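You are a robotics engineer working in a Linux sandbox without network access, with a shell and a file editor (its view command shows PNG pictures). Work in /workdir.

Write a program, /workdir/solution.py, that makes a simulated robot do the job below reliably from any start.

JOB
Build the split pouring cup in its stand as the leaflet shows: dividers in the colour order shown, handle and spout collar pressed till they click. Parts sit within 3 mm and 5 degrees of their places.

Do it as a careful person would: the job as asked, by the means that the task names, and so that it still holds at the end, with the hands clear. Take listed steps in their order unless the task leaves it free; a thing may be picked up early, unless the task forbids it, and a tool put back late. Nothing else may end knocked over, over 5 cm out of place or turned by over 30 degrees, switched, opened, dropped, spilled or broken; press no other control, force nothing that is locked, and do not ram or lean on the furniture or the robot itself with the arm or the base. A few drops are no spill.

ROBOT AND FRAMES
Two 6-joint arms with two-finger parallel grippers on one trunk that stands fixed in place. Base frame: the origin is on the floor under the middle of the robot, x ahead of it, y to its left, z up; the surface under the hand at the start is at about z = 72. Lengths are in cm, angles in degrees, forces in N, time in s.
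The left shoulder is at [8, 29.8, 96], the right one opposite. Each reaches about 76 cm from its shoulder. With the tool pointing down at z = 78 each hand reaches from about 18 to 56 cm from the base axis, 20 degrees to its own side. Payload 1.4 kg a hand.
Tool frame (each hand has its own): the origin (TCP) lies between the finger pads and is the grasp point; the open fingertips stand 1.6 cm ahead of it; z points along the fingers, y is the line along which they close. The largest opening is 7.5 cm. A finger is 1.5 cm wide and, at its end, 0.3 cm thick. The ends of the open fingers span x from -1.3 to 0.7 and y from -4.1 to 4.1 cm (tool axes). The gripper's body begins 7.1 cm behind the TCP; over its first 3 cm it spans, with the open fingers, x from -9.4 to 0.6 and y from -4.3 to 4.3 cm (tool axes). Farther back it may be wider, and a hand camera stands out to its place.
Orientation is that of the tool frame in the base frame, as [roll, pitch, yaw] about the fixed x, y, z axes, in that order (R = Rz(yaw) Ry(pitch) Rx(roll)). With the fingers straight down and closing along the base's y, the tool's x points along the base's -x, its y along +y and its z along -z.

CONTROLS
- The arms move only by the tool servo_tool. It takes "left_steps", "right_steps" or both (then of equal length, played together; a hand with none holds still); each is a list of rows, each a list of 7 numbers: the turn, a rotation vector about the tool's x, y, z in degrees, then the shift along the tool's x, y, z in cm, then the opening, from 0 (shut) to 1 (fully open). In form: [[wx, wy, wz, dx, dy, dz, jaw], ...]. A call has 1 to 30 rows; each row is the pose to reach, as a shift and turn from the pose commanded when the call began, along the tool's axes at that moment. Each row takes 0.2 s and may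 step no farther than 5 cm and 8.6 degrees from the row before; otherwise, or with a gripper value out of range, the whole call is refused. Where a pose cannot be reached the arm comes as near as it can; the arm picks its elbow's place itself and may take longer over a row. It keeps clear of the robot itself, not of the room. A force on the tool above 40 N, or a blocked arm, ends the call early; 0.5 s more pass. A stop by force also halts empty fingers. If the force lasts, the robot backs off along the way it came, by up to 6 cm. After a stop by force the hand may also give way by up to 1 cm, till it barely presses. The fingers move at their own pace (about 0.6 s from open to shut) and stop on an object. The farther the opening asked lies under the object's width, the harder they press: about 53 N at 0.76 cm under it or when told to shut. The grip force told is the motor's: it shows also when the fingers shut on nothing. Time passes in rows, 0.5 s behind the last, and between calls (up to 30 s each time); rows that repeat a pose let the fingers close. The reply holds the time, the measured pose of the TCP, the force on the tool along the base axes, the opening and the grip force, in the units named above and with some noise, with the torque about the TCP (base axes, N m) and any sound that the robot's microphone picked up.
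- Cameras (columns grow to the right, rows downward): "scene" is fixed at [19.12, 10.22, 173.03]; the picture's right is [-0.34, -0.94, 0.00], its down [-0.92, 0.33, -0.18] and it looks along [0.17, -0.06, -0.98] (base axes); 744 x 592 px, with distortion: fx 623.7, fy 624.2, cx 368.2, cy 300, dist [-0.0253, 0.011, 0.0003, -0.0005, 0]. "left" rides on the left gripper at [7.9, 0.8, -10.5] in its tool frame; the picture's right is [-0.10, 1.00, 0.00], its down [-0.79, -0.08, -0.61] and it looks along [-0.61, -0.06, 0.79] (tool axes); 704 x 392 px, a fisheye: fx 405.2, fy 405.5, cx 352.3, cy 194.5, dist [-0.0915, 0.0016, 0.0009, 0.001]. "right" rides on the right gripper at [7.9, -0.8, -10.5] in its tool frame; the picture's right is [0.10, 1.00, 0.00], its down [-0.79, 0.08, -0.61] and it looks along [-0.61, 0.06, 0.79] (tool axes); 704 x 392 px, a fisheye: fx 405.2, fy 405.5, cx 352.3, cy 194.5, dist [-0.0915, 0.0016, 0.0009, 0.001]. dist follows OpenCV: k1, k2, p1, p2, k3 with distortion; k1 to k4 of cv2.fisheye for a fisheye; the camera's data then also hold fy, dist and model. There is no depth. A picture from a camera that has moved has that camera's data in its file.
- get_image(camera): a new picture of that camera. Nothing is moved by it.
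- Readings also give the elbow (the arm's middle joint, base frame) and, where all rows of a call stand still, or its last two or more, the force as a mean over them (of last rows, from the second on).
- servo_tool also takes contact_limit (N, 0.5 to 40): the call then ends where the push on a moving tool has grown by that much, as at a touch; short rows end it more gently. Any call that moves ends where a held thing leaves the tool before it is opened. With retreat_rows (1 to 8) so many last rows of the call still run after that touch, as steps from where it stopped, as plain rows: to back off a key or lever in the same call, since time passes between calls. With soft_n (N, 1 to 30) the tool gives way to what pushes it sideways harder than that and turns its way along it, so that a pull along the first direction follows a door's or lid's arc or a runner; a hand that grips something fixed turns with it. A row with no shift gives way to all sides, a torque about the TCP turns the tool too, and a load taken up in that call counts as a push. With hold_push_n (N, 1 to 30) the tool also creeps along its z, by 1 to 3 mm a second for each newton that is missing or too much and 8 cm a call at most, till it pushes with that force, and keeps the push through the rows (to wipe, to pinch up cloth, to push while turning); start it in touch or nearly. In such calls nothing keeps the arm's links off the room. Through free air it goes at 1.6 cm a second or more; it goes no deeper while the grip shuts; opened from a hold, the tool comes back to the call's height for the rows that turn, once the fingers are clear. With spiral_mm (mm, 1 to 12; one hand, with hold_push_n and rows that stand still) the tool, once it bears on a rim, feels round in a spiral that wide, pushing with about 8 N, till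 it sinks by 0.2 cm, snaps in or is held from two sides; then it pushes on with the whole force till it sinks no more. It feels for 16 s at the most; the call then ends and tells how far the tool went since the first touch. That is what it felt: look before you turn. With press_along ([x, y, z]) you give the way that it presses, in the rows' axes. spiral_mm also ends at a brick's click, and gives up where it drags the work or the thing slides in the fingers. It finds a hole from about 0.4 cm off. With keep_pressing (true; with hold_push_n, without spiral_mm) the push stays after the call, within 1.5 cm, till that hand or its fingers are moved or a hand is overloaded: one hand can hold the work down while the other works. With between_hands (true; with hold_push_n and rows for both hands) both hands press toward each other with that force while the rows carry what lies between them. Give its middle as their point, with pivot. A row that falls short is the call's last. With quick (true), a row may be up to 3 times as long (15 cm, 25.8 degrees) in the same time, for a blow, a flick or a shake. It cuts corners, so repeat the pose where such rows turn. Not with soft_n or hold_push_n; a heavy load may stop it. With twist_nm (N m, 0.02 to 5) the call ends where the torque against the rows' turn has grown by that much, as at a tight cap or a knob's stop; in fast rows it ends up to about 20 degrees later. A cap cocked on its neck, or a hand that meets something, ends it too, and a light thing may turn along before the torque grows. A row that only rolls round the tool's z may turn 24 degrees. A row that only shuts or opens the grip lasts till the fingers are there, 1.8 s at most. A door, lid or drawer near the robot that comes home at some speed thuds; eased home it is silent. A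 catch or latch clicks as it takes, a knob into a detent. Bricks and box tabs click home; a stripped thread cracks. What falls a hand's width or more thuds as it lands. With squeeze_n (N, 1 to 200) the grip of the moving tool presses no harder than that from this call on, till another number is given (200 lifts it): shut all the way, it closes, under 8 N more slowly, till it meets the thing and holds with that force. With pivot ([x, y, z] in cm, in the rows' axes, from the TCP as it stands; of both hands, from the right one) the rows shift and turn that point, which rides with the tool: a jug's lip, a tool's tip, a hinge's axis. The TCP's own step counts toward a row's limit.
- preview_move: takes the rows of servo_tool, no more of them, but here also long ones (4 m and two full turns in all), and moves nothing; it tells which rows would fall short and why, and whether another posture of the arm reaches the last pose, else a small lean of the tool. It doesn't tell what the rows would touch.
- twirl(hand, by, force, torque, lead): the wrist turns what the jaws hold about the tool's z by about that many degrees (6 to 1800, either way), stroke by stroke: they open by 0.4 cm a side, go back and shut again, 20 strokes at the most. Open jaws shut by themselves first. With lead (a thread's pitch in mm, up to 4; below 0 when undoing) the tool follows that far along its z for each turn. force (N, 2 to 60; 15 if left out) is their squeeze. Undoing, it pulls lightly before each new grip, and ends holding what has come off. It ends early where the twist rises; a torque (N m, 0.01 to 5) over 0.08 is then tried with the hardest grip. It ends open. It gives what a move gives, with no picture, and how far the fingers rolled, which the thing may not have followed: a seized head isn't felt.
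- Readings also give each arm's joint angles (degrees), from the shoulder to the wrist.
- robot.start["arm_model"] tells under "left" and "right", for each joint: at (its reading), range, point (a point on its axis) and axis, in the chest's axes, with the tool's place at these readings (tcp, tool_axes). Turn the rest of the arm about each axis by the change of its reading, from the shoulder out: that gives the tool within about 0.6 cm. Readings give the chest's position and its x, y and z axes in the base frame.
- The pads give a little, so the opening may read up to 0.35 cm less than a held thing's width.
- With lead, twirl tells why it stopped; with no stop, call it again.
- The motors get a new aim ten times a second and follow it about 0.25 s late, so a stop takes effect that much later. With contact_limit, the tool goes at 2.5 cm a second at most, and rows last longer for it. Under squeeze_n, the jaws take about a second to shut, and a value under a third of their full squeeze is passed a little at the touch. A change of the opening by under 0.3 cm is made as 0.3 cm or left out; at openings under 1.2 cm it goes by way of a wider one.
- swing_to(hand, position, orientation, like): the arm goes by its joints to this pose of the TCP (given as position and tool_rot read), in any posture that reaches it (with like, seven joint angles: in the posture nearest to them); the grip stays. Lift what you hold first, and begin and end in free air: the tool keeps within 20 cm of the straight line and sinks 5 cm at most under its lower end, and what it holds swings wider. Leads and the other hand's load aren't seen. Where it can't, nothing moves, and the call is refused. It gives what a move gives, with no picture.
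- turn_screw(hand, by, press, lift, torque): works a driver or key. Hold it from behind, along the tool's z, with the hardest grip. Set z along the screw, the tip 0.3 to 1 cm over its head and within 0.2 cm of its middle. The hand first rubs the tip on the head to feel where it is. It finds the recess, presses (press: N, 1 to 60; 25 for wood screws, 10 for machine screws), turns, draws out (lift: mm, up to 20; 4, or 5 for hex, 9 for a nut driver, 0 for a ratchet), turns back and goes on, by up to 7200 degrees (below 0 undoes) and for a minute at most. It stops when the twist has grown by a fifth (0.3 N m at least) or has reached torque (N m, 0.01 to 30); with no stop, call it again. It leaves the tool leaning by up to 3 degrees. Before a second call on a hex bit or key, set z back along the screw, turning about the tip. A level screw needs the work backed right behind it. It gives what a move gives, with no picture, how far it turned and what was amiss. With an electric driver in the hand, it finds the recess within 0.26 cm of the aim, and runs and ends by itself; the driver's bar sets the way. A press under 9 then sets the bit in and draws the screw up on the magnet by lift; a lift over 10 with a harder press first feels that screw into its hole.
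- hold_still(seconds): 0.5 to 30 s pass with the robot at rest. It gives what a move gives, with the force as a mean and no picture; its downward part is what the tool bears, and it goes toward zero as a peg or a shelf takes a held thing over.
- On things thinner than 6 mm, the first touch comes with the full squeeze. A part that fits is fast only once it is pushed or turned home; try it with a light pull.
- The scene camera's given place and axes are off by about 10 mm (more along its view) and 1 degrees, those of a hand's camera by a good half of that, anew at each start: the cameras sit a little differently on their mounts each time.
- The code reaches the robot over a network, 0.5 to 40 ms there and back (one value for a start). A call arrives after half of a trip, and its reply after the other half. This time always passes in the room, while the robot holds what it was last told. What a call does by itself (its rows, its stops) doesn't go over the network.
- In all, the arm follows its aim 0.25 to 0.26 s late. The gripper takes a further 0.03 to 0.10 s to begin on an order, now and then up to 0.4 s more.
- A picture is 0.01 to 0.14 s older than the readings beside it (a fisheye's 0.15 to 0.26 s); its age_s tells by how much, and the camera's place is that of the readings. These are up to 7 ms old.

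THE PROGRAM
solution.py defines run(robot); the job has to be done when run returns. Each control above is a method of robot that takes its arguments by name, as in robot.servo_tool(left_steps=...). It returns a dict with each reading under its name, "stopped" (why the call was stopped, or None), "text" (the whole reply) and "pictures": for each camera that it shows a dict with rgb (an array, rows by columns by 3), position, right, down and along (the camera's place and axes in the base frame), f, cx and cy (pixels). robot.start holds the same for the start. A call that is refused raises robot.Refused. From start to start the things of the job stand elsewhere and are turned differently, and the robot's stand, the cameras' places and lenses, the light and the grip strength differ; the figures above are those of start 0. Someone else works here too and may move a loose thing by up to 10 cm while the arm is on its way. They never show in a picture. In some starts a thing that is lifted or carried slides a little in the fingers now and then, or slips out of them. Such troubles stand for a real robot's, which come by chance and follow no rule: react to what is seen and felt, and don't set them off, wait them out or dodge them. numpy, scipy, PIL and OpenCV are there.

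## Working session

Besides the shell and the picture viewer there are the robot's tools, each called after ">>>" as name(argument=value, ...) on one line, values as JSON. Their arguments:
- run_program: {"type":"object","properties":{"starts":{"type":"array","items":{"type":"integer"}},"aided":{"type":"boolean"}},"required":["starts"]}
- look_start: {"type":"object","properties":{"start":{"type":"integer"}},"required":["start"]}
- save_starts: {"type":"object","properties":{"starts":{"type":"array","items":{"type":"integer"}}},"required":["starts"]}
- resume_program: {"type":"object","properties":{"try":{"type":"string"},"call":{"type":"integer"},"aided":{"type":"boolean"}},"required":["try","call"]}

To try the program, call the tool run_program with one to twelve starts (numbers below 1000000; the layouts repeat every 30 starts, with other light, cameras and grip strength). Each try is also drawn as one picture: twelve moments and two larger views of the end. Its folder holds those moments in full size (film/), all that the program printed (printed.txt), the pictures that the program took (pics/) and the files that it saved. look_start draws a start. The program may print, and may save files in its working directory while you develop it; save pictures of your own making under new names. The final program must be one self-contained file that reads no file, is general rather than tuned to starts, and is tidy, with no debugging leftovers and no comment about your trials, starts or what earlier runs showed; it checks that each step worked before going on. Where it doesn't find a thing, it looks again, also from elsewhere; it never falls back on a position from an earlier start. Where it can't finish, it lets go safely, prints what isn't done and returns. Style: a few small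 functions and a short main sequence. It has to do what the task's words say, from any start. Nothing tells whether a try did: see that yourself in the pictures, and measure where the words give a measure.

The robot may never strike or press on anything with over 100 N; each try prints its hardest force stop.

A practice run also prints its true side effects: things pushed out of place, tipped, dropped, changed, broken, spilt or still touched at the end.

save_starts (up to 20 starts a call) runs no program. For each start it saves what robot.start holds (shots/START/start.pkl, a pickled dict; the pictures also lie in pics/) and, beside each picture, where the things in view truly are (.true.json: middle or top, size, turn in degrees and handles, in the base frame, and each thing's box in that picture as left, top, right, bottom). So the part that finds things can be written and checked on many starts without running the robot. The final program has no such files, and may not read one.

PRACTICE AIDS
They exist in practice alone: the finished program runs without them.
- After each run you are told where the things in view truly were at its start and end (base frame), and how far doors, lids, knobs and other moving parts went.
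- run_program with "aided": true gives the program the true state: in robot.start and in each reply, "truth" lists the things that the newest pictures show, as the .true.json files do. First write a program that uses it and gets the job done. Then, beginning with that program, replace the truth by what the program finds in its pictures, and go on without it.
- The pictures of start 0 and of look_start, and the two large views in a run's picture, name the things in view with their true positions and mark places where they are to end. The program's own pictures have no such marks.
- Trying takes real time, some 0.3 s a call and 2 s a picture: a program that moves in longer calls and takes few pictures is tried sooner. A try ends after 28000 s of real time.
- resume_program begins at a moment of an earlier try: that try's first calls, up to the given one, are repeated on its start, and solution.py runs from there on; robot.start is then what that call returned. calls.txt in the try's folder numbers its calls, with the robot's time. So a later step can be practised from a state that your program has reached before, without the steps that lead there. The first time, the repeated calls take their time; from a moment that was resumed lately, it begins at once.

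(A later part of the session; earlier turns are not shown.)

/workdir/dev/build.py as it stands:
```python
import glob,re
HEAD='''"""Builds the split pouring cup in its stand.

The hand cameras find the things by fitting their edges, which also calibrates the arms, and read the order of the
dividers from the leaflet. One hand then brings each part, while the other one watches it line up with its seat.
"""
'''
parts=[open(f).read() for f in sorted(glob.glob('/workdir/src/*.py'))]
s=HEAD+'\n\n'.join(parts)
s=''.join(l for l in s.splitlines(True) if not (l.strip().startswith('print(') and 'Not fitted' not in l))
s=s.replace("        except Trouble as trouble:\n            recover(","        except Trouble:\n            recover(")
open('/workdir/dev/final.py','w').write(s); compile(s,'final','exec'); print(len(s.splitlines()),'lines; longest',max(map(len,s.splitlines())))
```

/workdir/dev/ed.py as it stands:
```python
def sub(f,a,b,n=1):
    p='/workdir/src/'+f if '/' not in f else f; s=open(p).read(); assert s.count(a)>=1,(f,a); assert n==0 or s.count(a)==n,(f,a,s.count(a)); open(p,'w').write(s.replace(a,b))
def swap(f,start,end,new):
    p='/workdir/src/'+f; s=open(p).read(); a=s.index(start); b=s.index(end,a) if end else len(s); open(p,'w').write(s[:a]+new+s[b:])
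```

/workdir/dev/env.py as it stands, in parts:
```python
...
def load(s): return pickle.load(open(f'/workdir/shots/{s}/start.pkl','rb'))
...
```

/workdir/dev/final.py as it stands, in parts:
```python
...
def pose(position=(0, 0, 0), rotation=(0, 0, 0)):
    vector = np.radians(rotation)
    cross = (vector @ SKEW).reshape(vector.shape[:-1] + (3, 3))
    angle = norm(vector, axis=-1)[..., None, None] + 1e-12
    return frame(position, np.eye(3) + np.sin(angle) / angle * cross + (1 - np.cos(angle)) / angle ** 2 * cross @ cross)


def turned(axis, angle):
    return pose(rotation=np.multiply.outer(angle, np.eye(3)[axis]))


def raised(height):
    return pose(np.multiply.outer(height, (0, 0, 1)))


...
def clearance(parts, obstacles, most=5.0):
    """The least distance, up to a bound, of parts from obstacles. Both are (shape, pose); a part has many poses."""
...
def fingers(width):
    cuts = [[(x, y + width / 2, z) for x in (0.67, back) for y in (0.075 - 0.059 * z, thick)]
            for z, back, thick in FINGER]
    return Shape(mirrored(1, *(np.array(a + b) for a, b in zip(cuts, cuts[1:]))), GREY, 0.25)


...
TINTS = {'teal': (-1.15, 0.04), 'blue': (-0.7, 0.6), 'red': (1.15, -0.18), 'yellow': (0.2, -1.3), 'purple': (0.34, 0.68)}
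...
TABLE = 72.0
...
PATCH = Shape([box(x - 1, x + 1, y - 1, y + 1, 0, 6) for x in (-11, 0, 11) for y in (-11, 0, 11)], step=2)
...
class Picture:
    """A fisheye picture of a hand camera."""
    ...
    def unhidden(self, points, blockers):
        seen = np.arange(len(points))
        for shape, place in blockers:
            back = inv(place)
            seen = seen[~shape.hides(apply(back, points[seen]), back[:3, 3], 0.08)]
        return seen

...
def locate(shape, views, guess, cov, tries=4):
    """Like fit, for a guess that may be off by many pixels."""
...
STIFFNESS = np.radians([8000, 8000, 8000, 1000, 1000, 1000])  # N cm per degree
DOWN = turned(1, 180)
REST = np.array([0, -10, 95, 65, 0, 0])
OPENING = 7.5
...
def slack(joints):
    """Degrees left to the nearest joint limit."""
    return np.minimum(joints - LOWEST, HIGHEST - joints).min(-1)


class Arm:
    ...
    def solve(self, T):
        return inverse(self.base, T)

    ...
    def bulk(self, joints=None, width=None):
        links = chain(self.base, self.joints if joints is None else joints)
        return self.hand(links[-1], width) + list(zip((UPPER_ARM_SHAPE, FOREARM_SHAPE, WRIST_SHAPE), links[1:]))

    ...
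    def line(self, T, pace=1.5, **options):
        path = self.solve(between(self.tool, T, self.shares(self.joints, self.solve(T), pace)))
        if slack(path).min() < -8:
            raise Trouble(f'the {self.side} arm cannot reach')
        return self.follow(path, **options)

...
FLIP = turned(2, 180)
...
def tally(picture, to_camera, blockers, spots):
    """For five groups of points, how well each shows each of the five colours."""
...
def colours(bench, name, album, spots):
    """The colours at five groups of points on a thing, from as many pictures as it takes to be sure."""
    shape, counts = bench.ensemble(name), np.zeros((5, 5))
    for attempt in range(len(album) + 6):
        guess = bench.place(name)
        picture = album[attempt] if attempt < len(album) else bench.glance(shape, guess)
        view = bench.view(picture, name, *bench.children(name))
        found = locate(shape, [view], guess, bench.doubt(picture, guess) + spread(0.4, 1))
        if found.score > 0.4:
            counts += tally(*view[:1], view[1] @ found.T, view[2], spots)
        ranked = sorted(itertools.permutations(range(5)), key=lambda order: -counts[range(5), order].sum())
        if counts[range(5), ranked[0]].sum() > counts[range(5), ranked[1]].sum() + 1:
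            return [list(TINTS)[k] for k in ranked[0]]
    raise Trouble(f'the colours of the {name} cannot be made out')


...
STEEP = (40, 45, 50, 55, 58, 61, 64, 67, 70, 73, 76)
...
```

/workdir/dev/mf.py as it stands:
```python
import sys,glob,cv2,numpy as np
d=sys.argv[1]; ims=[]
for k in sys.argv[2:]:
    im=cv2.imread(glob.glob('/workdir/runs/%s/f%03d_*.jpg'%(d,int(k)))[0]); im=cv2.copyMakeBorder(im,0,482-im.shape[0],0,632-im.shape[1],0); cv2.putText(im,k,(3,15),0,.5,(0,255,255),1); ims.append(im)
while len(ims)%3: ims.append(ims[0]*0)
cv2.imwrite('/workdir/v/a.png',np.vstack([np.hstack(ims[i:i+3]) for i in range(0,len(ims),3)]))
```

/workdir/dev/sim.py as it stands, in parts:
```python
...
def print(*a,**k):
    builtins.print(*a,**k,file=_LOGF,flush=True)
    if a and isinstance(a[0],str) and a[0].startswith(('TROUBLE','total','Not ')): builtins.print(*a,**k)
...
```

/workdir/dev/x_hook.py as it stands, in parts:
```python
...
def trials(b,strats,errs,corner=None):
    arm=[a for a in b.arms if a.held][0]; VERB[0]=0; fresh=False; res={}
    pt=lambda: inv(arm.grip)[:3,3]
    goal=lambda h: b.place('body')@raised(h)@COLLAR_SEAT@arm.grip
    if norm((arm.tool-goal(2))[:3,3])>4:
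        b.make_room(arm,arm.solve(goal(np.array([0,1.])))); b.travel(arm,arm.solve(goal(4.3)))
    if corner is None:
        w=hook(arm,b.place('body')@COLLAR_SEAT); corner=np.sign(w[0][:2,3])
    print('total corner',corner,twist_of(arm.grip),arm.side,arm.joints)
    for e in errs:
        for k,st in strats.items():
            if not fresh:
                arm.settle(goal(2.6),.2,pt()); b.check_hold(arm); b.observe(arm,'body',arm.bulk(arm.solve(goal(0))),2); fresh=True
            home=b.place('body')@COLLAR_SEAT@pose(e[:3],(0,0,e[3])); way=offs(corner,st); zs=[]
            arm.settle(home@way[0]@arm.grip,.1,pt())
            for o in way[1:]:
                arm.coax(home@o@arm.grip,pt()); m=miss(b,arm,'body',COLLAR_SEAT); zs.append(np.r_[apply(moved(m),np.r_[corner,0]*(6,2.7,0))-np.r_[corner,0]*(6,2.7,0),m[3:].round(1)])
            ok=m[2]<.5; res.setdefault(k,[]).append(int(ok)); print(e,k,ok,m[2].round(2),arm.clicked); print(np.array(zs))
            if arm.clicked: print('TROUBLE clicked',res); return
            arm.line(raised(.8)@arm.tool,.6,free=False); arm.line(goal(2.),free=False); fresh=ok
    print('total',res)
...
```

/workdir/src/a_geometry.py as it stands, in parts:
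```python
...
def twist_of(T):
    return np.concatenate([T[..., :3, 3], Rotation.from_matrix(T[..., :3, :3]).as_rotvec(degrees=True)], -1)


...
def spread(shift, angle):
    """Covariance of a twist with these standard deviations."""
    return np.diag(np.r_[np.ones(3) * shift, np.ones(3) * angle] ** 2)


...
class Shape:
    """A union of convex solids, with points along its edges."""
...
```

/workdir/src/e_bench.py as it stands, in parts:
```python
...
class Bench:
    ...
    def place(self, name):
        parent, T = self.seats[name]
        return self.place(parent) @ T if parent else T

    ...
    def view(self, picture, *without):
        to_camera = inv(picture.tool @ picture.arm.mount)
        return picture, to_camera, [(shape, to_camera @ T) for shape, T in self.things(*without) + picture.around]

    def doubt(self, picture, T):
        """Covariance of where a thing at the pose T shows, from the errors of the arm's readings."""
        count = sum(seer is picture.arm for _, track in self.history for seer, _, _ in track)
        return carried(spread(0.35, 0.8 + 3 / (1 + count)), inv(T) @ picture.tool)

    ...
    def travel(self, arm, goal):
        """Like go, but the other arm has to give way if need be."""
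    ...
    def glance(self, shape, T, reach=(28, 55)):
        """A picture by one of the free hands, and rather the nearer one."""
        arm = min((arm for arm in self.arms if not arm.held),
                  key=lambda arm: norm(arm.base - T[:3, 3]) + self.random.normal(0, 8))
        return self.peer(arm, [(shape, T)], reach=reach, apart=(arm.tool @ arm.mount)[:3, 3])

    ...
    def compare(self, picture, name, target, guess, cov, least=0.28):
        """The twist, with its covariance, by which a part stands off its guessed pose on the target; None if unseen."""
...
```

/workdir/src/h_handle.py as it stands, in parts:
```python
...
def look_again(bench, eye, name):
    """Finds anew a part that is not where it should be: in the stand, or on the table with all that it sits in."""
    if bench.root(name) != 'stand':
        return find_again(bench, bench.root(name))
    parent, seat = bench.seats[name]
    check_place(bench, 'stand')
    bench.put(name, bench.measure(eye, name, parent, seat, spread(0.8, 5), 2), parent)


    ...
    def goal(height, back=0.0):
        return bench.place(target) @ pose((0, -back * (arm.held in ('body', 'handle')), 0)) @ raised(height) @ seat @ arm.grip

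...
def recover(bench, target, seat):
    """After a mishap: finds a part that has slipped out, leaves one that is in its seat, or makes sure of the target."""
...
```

```bash
cd /workdir; cut -c1-170 runs/063_start221/log.txt | head -60; python dev/mf.py 063_start221 1 4 6 8 10 12
```

```text
== checkpoint collar call 694 263 s
   f000 <698> r stand 167 0.48 [ 0.46  0.22  0.5   0.66 -0.31  0.03]
plan collar right [  6.13  -0.13   2.77 -98.86  98.86  44.01] False
   f001 <705> r collar 50 0.16 [ 2.25 -0.05 -0.03  0.2  -0.29 -4.23]
   f002 <708> l stand 128 0.46 [ 0.31 -0.18  0.11  0.34 -0.02  0.46]
   f003 <711> r body 69 0.56 [-0.46  0.46 -0.23  0.64  0.02 -0.7 ]
   f004 <711> r collar 96 0.29 [  0.31  -0.04  -0.1  -10.08  15.16   2.01]
   f005 <714> r body 102 0.68 [ 0.05 -0.36 -0.3   0.05  0.09 -0.08]
   f006 <714> r collar 42 0.17 [  0.22   0.11  -1.23  -8.45   0.72 -10.08]
   f007 <717> r body 67 0.51 [-0.09  0.15  0.21  0.43 -0.09  0.12]
   f008 <717> r collar 152 0.39 [  0.82   0.32   0.78 -29.13  13.55   3.31]
   f009 <719> r body 83 0.72 [ 0.24 -0.14 -0.12  0.28 -0.35 -0.14]
   f010 <719> r collar 50 0.23 [  0.16   0.92  -1.65 -15.74   0.39  -5.26]
   f011 <721> r body 47 0.48 [-0.11  0.2   0.06  0.47  0.03 -0.03]
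   f012 <721> r collar 77 0.22 [  0.84   0.17  -0.66 -11.84   7.73  -2.5 ]
   f013 <723> r body 75 0.68 [ 0.02 -0.12 -0.09  0.44 -0.12 -0.2 ]
   f014 <723> r collar 48 0.19 [  0.5    0.59  -1.15 -14.81   5.39   4.84]
TROUBLE the collar is not to be seen at the body
== checkpoint trouble call 723 343 s
   f015 <726> r stand 153 0.45 [-0.06 -0.16 -0.06  0.63 -0.53  0.43]
plan collar right [  6.13  -0.13   2.77 -98.86  98.86  44.01] False
   f016 <730> r collar 43 0.14 [ 2.33 -0.63 -0.41  1.61 -1.63 -0.03]
   f017 <733> r stand 181 0.51 [ 0.1   0.07 -0.08  0.25 -0.26 -0.28]
   f018 <737> r body 90 0.71 [-0.09  0.19  0.3  -0.07 -0.44  0.01]
   f019 <737> r collar 76 0.21 [ 0.67  0.58 -1.46 -3.08 10.01  3.09]
   f020 <739> r body 80 0.70 [ 0.04  0.36 -0.02  0.1   0.05 -0.24]
   f021 <739> r collar 52 0.21 [  0.94   0.53  -1.62 -13.53  -3.88  -2.39]
   f022 <743> r body 75 0.55 [ 0.07 -0.12 -0.07  0.24 -0.05  0.02]
   f023 <743> r collar 55 0.23 [ 0.19  1.06 -1.8  -9.05  9.23 -1.99]
   f024 <745> r body 34 0.64 [-0.44  0.04 -0.18  0.45  0.62 -0.06]
   f025 <747> r body 83 0.49 [-0.2  -0.29  0.07  0.16  0.08  0.19]
   f026 <747> r collar 52 0.19 [  0.37   0.37  -1.14 -14.12   1.52  -7.78]
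   f027 <749> r body 66 0.59 [ 0.    0.39  0.07  0.58  0.13 -0.57]
   f028 <749> r collar 81 0.19 [ -0.45   2.05   0.96   7.73  -3.16 -11.08]
TROUBLE the collar is not to be seen at the body
== checkpoint trouble call 749 419 s
   f029 <752> r stand 137 0.43 [ 0.08 -0.01  0.15  0.03 -0.45  0.3 ]
plan collar right [  6.13  -0.13   2.77 -98.86  98.86  44.01] False
   f030 <757> r collar 41 0.15 [ 2.34  0.12 -0.17  0.43 -0.67 -4.08]
   f031 <761> r stand 209 0.60 [-0.02 -0.25  0.06  0.18 -0.24 -0.19]
   f032 <764> r body 97 0.70 [-0.07 -0.2   0.12 -0.06  0.14  0.62]
   f033 <764> r collar 72 0.21 [ 1.16  0.22 -1.13  3.61  8.31  6.  ]
   f034 <766> r body 61 0.54 [ 0.04  0.15 -0.07  0.48  0.34  0.  ]
   f035 <766> r collar 79 0.28 [  0.33   0.37  -1.36 -10.53   9.9   -0.11]
   f036 <769> r body 93 0.70 [ 0.19 -0.08 -0.4   0.4  -0.27  0.05]
   f037 <769> r collar 97 0.27 [ 0.58  0.79 -1.49 -2.12 10.41 -0.86]
   f038 <771> r body 72 0.55 [-0.31  0.19  0.11  0.51  0.17 -0.26]
   f039 <771> r collar 76 0.28 [ 0.08  0.61 -1.63 -8.69 10.98  0.25]
   f040 <773> r body 55 0.66 [ 0.06  0.4  -0.1   0.72 -0.19 -0.56]
   f041 <773> r collar 52 0.22 [  0.89   0.5   -1.56 -10.51  -1.83   2.9 ]
   f042 <775> r body 146 0.62 [ 0.12 -0.3  -0.01  0.39 -0.41  0.51]
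   f043 <775> r collar 85 0.28 [ 0.54  0.77 -1.93 -7.58 -6.5  -5.57]
TROUBLE the collar is not to be seen at the body
== checkpoint trouble call 775 490 s
   f044 <778> l stand 125 0.44 [-0.03 -0.1   0.27  0.73 -0.3  -0.32]
plan collar right [  6.13  -0.13   2.77 -98.86  98.86  44.01] False
   f045 <784> r collar 55 0.19 [ 2.16  0.38  0.4  -0.35  0.62 -4.  ]
   f046 <787> r stand 176 0.56 [-0.02  0.23 -0.35  0.3  -0.2   0.21]
   f047 <790> r body 67 0.67 [ 0.09  0.17  0.15  0.51 -0.08 -0.04]
   f048 <790> r collar 79 0.19 [ -0.08  -0.14   0.4  -14.26   0.44  -3.33]
```

View /workdir/v/a.png

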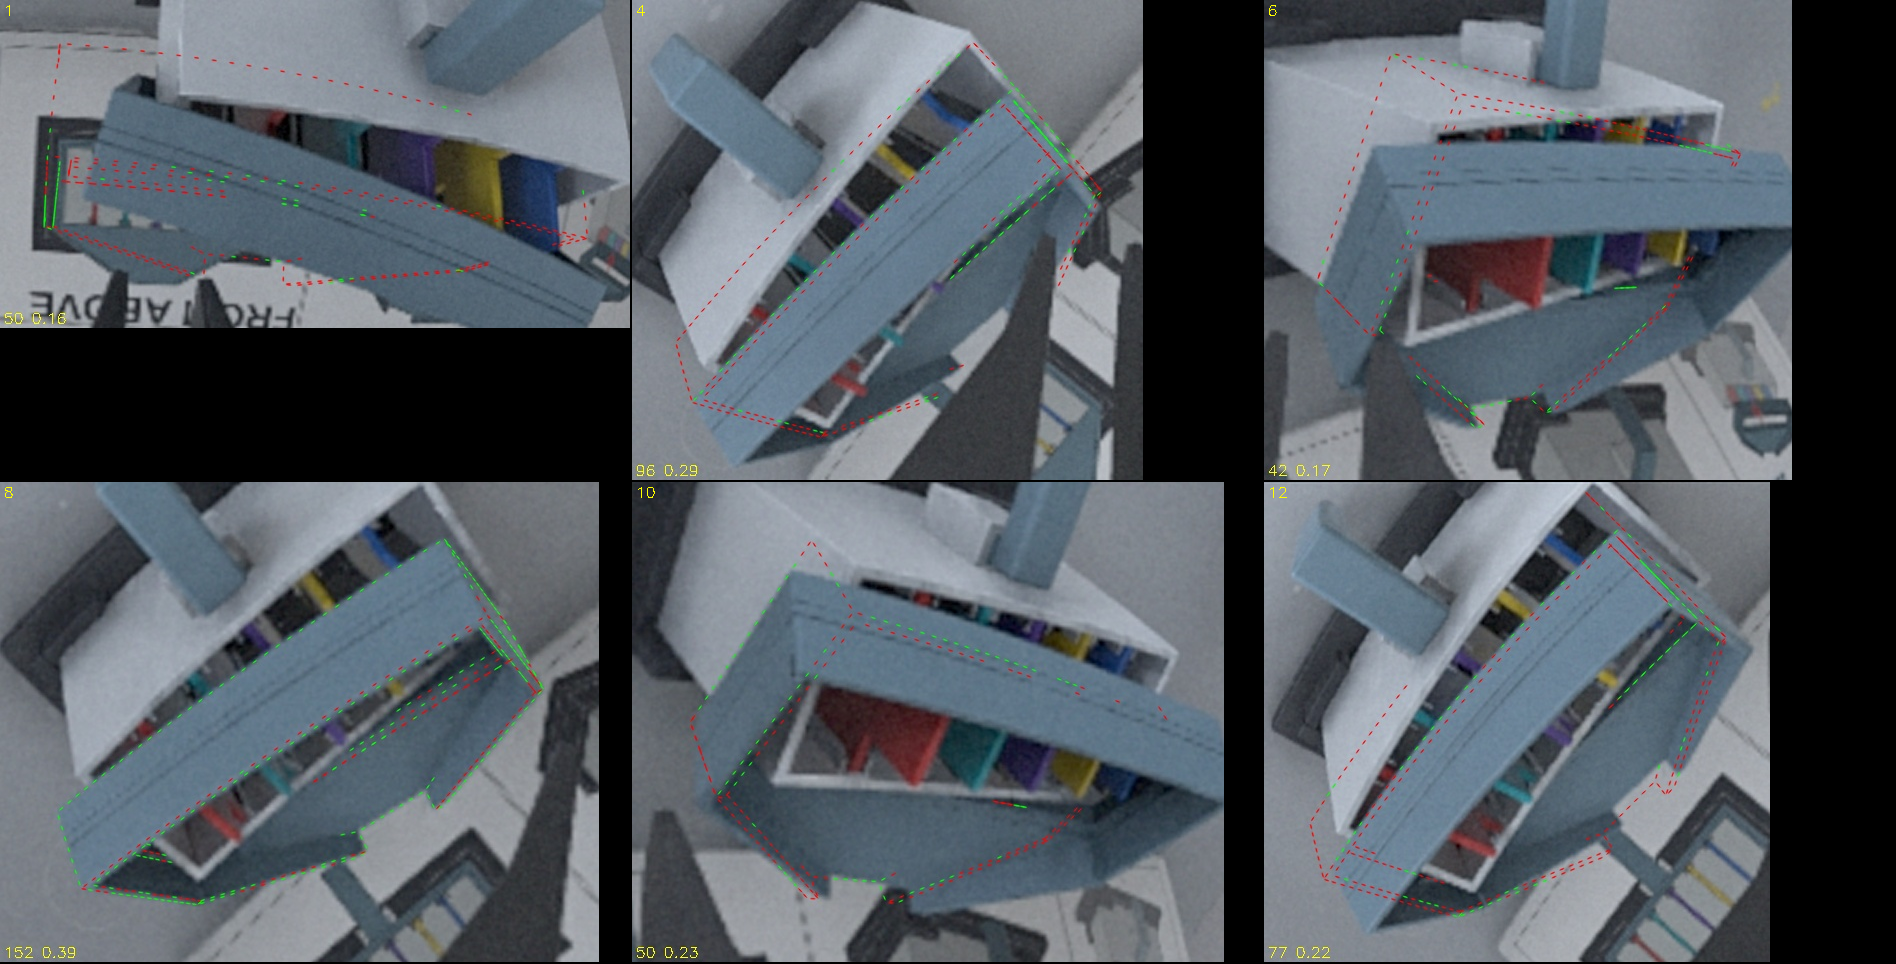

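```bash
cd /workdir; cat > dev/t_wide.py <<'E'
exec(open('/workdir/dev/env.py').read())
import types
LOG=pickle.load(open('/workdir/runs/063_start221/log.pkl','rb'))
cache={}
def shp(s):
    k=np.array(s[0]).tobytes()+bytes([len(s)])
    if k not in cache: cache[k]=Shape(s,step=50)
    return cache[k]
E=[e for e in LOG if e['name']=='collar' and e['cov'][3,3]>40][:24]
for cov in (spread(0.8,5),spread(0.7,(10,8,3)),spread(0.6,(14,9,3))):
    out=[]
    for e in E:
        p=Picture(e['data'],types.SimpleNamespace(reading=None)); p.blockers=[(shp(s),T) for s,T in e['own']]
        f=locate(SHAPES['collar'],[(p,np.eye(4),[(shp(s),T) for s,T in e['bl']])],e['guess'],2*cov)
        out.append(np.r_[twist_of(inv(e['guess'])@f.T),f.score])
    out=np.array(out); hit=abs(out[:,3:5]-(-30,13.5)).max(1)<4
    print(hit.sum(),len(E),out[hit,6],np.sort(out[~hit,6])[-5:])
E
OMP_NUM_THREADS=1 python dev/t_wide.py
```

```text
1 24 [0.41] [0.26 0.28 0.28 0.3  0.35]
18 24 [0.35 0.38 0.46 0.41 0.46 0.44 0.46 0.36 0.43 0.46 0.48 0.44 0.52 0.48 0.43 0.47 0.52 0.38] [0.25 0.27 0.27 0.28 0.31]
18 24 [0.35 0.46 0.41 0.46 0.44 0.46 0.45 0.46 0.39 0.48 0.45 0.52 0.49 0.43 0.47 0.39 0.37 0.41] [0.26 0.3  0.31 0.32 0.43]
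```

```bash
cd /workdir; python - <<'E'
exec(open('/workdir/dev/ed.py').read())
sub('h_handle.py','spread(0.8, 5), 2), parent)','spread(0.7, (10, 8, 3)), 2), parent)')
E
cat solution.py
```

```text
exec(open('/workdir/dev/sim.py').read())
def go(b):
    try: install(b,'collar','body',COLLAR_SEAT)
    except Failure as e: print('Not ',e)
    withdraw(b)
run=resume('061_start221/ck694_trouble.pkl',go)
```

>>> resume_program(try="061_start221", call=694)

```text
start 221: the program ran to its end; ended at 1758 s after 112 calls; force stops 0; side effects: none; picture: runs/064_start221/film.png
truly, at the start (base frame, cm): split cup body middle [74.2, 0.7, 76.2], turned -61.0 degrees; blue divider middle [46.9, 2.6, 77.5], turned -126.0 degrees; yellow divider middle [42.7, -3.2, 77.5], turned -126.0 degrees; purple divider middle [40.6, -6.1, 77.5], turned -126.0 degrees; teal divider middle [49.1, 5.5, 77.5], turned -126.0 degrees; red divider middle [44.8, -0.3, 77.5], turned -126.0 degrees; cup handle middle [37.9, -10.0, 78.1], turned -126.0 degrees; spout collar middle [75.9, 19.7, 73.4], turned 82.0 degrees; divider holder middle [43.3, -2.4, 76.1], turned -126.0 degrees; yellow painting t-shirt middle [32.8, -40.6, 72.2], its own corners (two of the hem, then the upper outer ends) [[37.4, -68.7, 72.2], [60.9, -45.2, 72.2], [42.5, -14.6, 72.3], [6.8, -50.3, 72.3]], the middle of its top edge [18.5, -26.2, 72.2], 100% lying open; cup stand middle [63.3, -8.1, 74.1], turned -135.0 degrees
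truly, at the end (base frame, cm): split cup body middle [62.9, -7.6, 77.4], turned -135.0 degrees; blue divider middle [66.1, -5.4, 78.5], turned -135.0 degrees; yellow divider middle [64.7, -6.7, 78.5], turned -135.0 degrees; purple divider middle [63.3, -8.1, 78.5], turned -135.0 degrees; teal divider middle [62.0, -9.4, 78.5], turned -135.0 degrees; red divider middle [60.6, -10.8, 78.5], turned -135.0 degrees; cup handle middle [59.6, -4.3, 77.8], turned -135.0 degrees; spout collar middle [64.4, -9.2, 82.3], turned -136.0 degrees; yellow painting t-shirt middle [32.8, -40.6, 72.2], its own corners (two of the hem, then the upper outer ends) [[37.4, -68.7, 72.2], [60.9, -45.2, 72.2], [42.5, -14.6, 72.3], [6.8, -50.3, 72.3]], the middle of its top edge [18.5, -26.2, 72.2], 100% lying open; divider holder middle [43.0, -2.8, 76.1], turned -126.0 degrees
TROUBLE the collar was not where it had been
total 316 s, 806 calls
```

```bash
cd /workdir; grep -n "snap" runs/064_start221/log.txt; cp -r src src_v10; python dev/build.py; awk 'length>120 {print FILENAME":"FNR": "length": "$0}' dev/final.py; grep -n "print\|open(\|as trouble" dev/final.py; python -m pyflakes dev/final.py 2>&1 | head
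```

```text
39:   <797> heard: snap
1480 lines; longest 131
dev/final.py:219: 121: TINTS = {'teal': (-1.15, 0.04), 'blue': (-0.7, 0.6), 'red': (1.15, -0.18), 'yellow': (0.2, -1.3), 'purple': (0.34, 0.68)}
dev/final.py:735: 131:         if found.score < max(least, 0.42 * (name == 'body')) or found.support < 10 / least or norm((found.T - guess)[:2, 3]) > 2.5:
dev/final.py:741: 122:         self.tracks[name] += [(picture.arm, picture.reading, inv(picture.tool) @ found.T) for picture, found in sightings]
dev/final.py:784: 124:             return clearance(arm.bulk(path), obstacles, 3.0) >= (room - 0.15 * abs(room) + 0.15 * gone).min(1).clip(None, 3)
dev/final.py:886: 122:         """The pose of a part on the target, as so many new viewpoints agree on it or, for 0, from where the camera is."""
dev/final.py:939: 123:             ways = [(T, bench.doubt(picture, T) + spread((0.6, 0.6, 0.2), (0.3, 0.3, 2))) for T in (self.T, self.T @ FLIP)]
dev/final.py:973: 121:         fresh = fresh or [bench.glance(PATCH, pose((*near[:2] + bench.random.uniform(-1, 1, 2) * (radius - 14), TABLE)))]
dev/final.py:991: 121:     seen = np.isin(np.arange(len(points)), picture.unhidden(points, [*picture.blockers, *blockers])) & (points[:, 2] > 1)
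dev/final.py:1048: 125:     """A grasp on a top edge: the tool's pose on the part, and its pose before the closing fingers swing the part in line."""
dev/final.py:1071: 124:     + grasps([(x, y, 8.5) for x in (-5.87, 5.87) for y in (-0.8, 0.8)], 90, 1.3, 0.25, 1.6, (0, -14, 14, -26, 26), 2, STEEP)
dev/final.py:1095: 128:     spare = np.minimum(clearance([(fingers(opening), links[-1])], obstacles, 1.0) - 0.1, clearance(parts, obstacles, 2.0) - 0.6)
dev/final.py:1127: 125:     ease = np.array([[slack(arm.solve(approach(*stop))).min(1) for arm in bench.arms] for stop in zip(places, grips, lifts)])
dev/final.py:1128: 127:     costs = (15 - ease).clip(0) ** 2 / 14 + 5 * (3 - ease).clip(0) + [g.cost / 2 + 5 for g in choice] + crowding[:, None, None]
dev/final.py:1131: 123:         costs[:, bench.arms.index(arm)] += 2 * (norm(twist_of(inv(grasp.T) @ grips[1]) / np.repeat((2, 8), 3), axis=1) < 1)
dev/final.py:1208: 126:     found = bench.compare(picture, name, parent, seat, spread(0.12, (1, 2, 0.2) if name in TINTS else (2.5, 1.5, 1.5)), least)
dev/final.py:1278: 122:     """Offsets from the collar's seat that hang a corner over the rim, then bring down its short side and its long one."""
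dev/final.py:1290: 126:         return bench.place(target) @ pose((0, -back * (arm.held in ('body', 'handle')), 0)) @ raised(height) @ seat @ arm.grip
dev/final.py:1294: 125:     bench.travel(arm, max(arm.solve(goal(entry + np.array([3.5, 2.7, 1.9]), 1.2)), key=lambda joints: min(slack(joints), 6)))
dev/final.py:1340: 124:     """Presses through the collar's middle. If one end is too weak a hold, the other hand takes the far end or the front."""
dev/final.py:1425: 121:     """After a mishap: finds a part that has slipped out, leaves one that is in its seat, or makes sure of the target."""
1451:        except Trouble as trouble:
1478:    except (Trouble, Failure, robot.Refused) as trouble:
1479:        print(f'Not fitted: {", ".join(name for name in ENTRIES if name not in fitted)} ({trouble}).')
python3.13: No module named pyflakes
```

```bash
cd /workdir; cat > /tmp/e2.py <<'E'
exec(open('/workdir/dev/ed.py').read())
sub('b_models.py',"""'red': (1.15, -0.18), 'yellow'""","""'red': (1.15, -0.18),
         'yellow'""")
sub('e_bench.py',"""        if found.score < max(least, 0.42 * (name == 'body')) or found.support < 10 / least or norm((found.T - guess)[:2, 3]) > 2.5:
""","""        faint = found.score < max(least, 0.42 * (name == 'body')) or found.support < 10 / least
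        if faint or norm((found.T - guess)[:2, 3]) > 2.5:
""")
sub('e_bench.py',"""        self.tracks[name] += [(picture.arm, picture.reading, inv(picture.tool) @ found.T) for picture, found in sightings]
""","""        \"\"\"Adds sightings, each a (picture, fit), to the thing's track; the last one gives its place.\"\"\"
        for picture, found in sightings:
            self.tracks[name].append((picture.arm, picture.reading, inv(picture.tool) @ found.T))
""")
sub('e_bench.py',"""            return clearance(arm.bulk(path), obstacles, 3.0) >= (room - 0.15 * abs(room) + 0.15 * gone).min(1).clip(None, 3)
""","""            margin = (room - 0.15 * abs(room) + 0.15 * gone).min(1).clip(None, 3)
            return clearance(arm.bulk(path), obstacles, 3.0) >= margin
""")
sub('e_bench.py',"as so many new viewpoints agree on it or, for 0, from where the camera is.","from so many new viewpoints that agree; for 0, from the present one.")
sub('f_survey.py',"""            ways = [(T, bench.doubt(picture, T) + spread((0.6, 0.6, 0.2), (0.3, 0.3, 2))) for T in (self.T, self.T @ FLIP)]
""","""            play = spread((0.6, 0.6, 0.2), (0.3, 0.3, 2))
            ways = [(T, bench.doubt(picture, T) + play) for T in (self.T, self.T @ FLIP)]
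""")
sub('f_survey.py',"""        fresh = fresh or [bench.glance(PATCH, pose((*near[:2] + bench.random.uniform(-1, 1, 2) * (radius - 14), TABLE)))]
""","""        if not fresh:
            spot = near[:2] + bench.random.uniform(-1, 1, 2) * (radius - 14)
            fresh = [bench.glance(PATCH, pose((*spot, TABLE)))]
""")
sub('f_survey.py',"""    seen = np.isin(np.arange(len(points)), picture.unhidden(points, [*picture.blockers, *blockers])) & (points[:, 2] > 1)
""","""    unhidden = picture.unhidden(points, [*picture.blockers, *blockers])
    seen = np.isin(np.arange(len(points)), unhidden) & (points[:, 2] > 1)
""")
sub('f_survey.py',"tally(*view[:1], view[1]","tally(picture, view[1]")
sub('g_plan.py',"the tool's pose on the part, and its pose before the closing fingers swing the part in line.","the tool's pose on the part, and that before the closing fingers swing it in line.")
sub('g_plan.py',"""for y in (-0.8, 0.8)], 90, 1.3, 0.25, 1.6, (0, -14, 14, -26, 26), 2, STEEP)""","""for y in (-0.8, 0.8)], 90, 1.3, 0.25, 1.6,
             (0, -14, 14, -26, 26), 2, STEEP)""")
sub('g_plan.py',"""    spare = np.minimum(clearance([(fingers(opening), links[-1])], obstacles, 1.0) - 0.1, clearance(parts, obstacles, 2.0) - 0.6)
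""","""    spare = np.minimum(clearance([(fingers(opening), links[-1])], obstacles, 1.0) - 0.1,
                       clearance(parts, obstacles, 2.0) - 0.6)
""")
sub('g_plan.py',"""for arm in bench.arms] for stop in zip(places, grips, lifts)])
""","""for arm in bench.arms]
                     for stop in zip(places, grips, lifts)])
""")
sub('g_plan.py',""" + [g.cost / 2 + 5 for g in choice] + crowding[:, None, None]
""",""" + [g.cost / 2 + 5 for g in choice]
    costs += crowding[:, None, None]
""")
sub('g_plan.py',"""        costs[:, bench.arms.index(arm)] += 2 * (norm(twist_of(inv(grasp.T) @ grips[1]) / np.repeat((2, 8), 3), axis=1) < 1)
""","""        alike = norm(twist_of(inv(grasp.T) @ grips[1]) / np.repeat((2, 8), 3), axis=1) < 1
        costs[:, bench.arms.index(arm)] += 2 * alike
""")
sub('h_handle.py',"""    found = bench.compare(picture, name, parent, seat, spread(0.12, (1, 2, 0.2) if name in TINTS else (2.5, 1.5, 1.5)), least)
""","""    play = spread(0.12, (1, 2, 0.2) if name in TINTS else (2.5, 1.5, 1.5))
    found = bench.compare(picture, name, parent, seat, play, least)
""")
sub('h_handle.py',"then bring down its short side and its long one.","then lower its short side and its long one.")
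sub('h_handle.py',"""        return bench.place(target) @ pose((0, -back * (arm.held in ('body', 'handle')), 0)) @ raised(height) @ seat @ arm.grip
""","""        aside = pose((0, -back * (arm.held in ('body', 'handle')), 0))
        return bench.place(target) @ aside @ raised(height) @ seat @ arm.grip
""")
sub('h_handle.py',"""    bench.travel(arm, max(arm.solve(goal(entry + np.array([3.5, 2.7, 1.9]), 1.2)), key=lambda joints: min(slack(joints), 6)))
""","""    hovers = arm.solve(goal(entry + np.array([3.5, 2.7, 1.9]), 1.2))
    bench.travel(arm, max(hovers, key=lambda joints: min(slack(joints), 6)))
""")
sub('h_handle.py',"If one end is too weak a hold, the other hand takes the far end or the front.","If one hand's hold is too weak, the other takes the far end or the front.")
sub('h_handle.py',"After a mishap: finds a part that has slipped out, leaves one that is in its seat, or makes sure of the target.","After a mishap: finds a part that slipped out, leaves one that is in its seat, or makes sure of the target.")
sub('/workdir/dev/build.py','''s=s.replace("        except Trouble as trouble:\\n            recover(","        except Trouble:\\n            recover(")''','''s=s.replace("        except Trouble as trouble:\\n            with","        except Trouble:\\n            with")''')
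E
python /tmp/e2.py; python dev/build.py; awk 'length>120 {print FILENAME":"FNR": "length": "$0}' dev/final.py; grep -n "print\|open(\|as trouble" dev/final.py; python - <<'E'
import ast,builtins,collections
src=open('/workdir/dev/final.py').read(); t=ast.parse(src)
names=collections.Counter(n.id for n in ast.walk(t) if isinstance(n,ast.Name) and isinstance(n.ctx,ast.Load))
attrs=collections.Counter(n.attr for n in ast.walk(t) if isinstance(n,ast.Attribute) and isinstance(n.ctx,ast.Load))
for n in ast.walk(t):
    if isinstance(n,(ast.FunctionDef,ast.ClassDef)) and not names[n.name] and not attrs[n.name] and n.name not in('run','__init__'): print('unused def',n.name)
    if isinstance(n,ast.Name) and isinstance(n.ctx,ast.Store) and not names[n.id] and n.id!='_': print('unused name',n.id,n.lineno)
    if isinstance(n,ast.Attribute) and isinstance(n.ctx,ast.Store) and not attrs[n.attr]: print('unused attr',n.attr,n.lineno)
stored={n.id for n in ast.walk(t) if isinstance(n,ast.Name) and isinstance(n.ctx,ast.Store)}|{n.name for n in ast.walk(t) if isinstance(n,(ast.FunctionDef,ast.ClassDef))}|{a.arg for a in ast.walk(t) if isinstance(a,ast.arg)}|{(a.asname or a.name) for a in ast.walk(t) if isinstance(a,ast.alias)}|set(dir(builtins))|{'trouble'}
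print('undefined',[n for n in names if n not in stored])
E
```

```text
1497 lines; longest 120
1495:    except (Trouble, Failure, robot.Refused) as trouble:
1496:        print(f'Not fitted: {", ".join(name for name in ENTRIES if name not in fitted)} ({trouble}).')
unused name DOWN 479
undefined []
```

```bash
cd /workdir; python - <<'E'
exec(open('/workdir/dev/ed.py').read())
sub('d_arm.py',"DOWN = turned(1, 180)\n","")
E
echo "DOWN=turned(1,180)" >> dev/env.py; python dev/build.py; cp dev/final.py solution.py; rm -rf src_v10; cp -r src src_v10; OMP_NUM_THREADS=1 python -c "import solution; print('ok')"
```

```text
1496 lines; longest 120
ok
```

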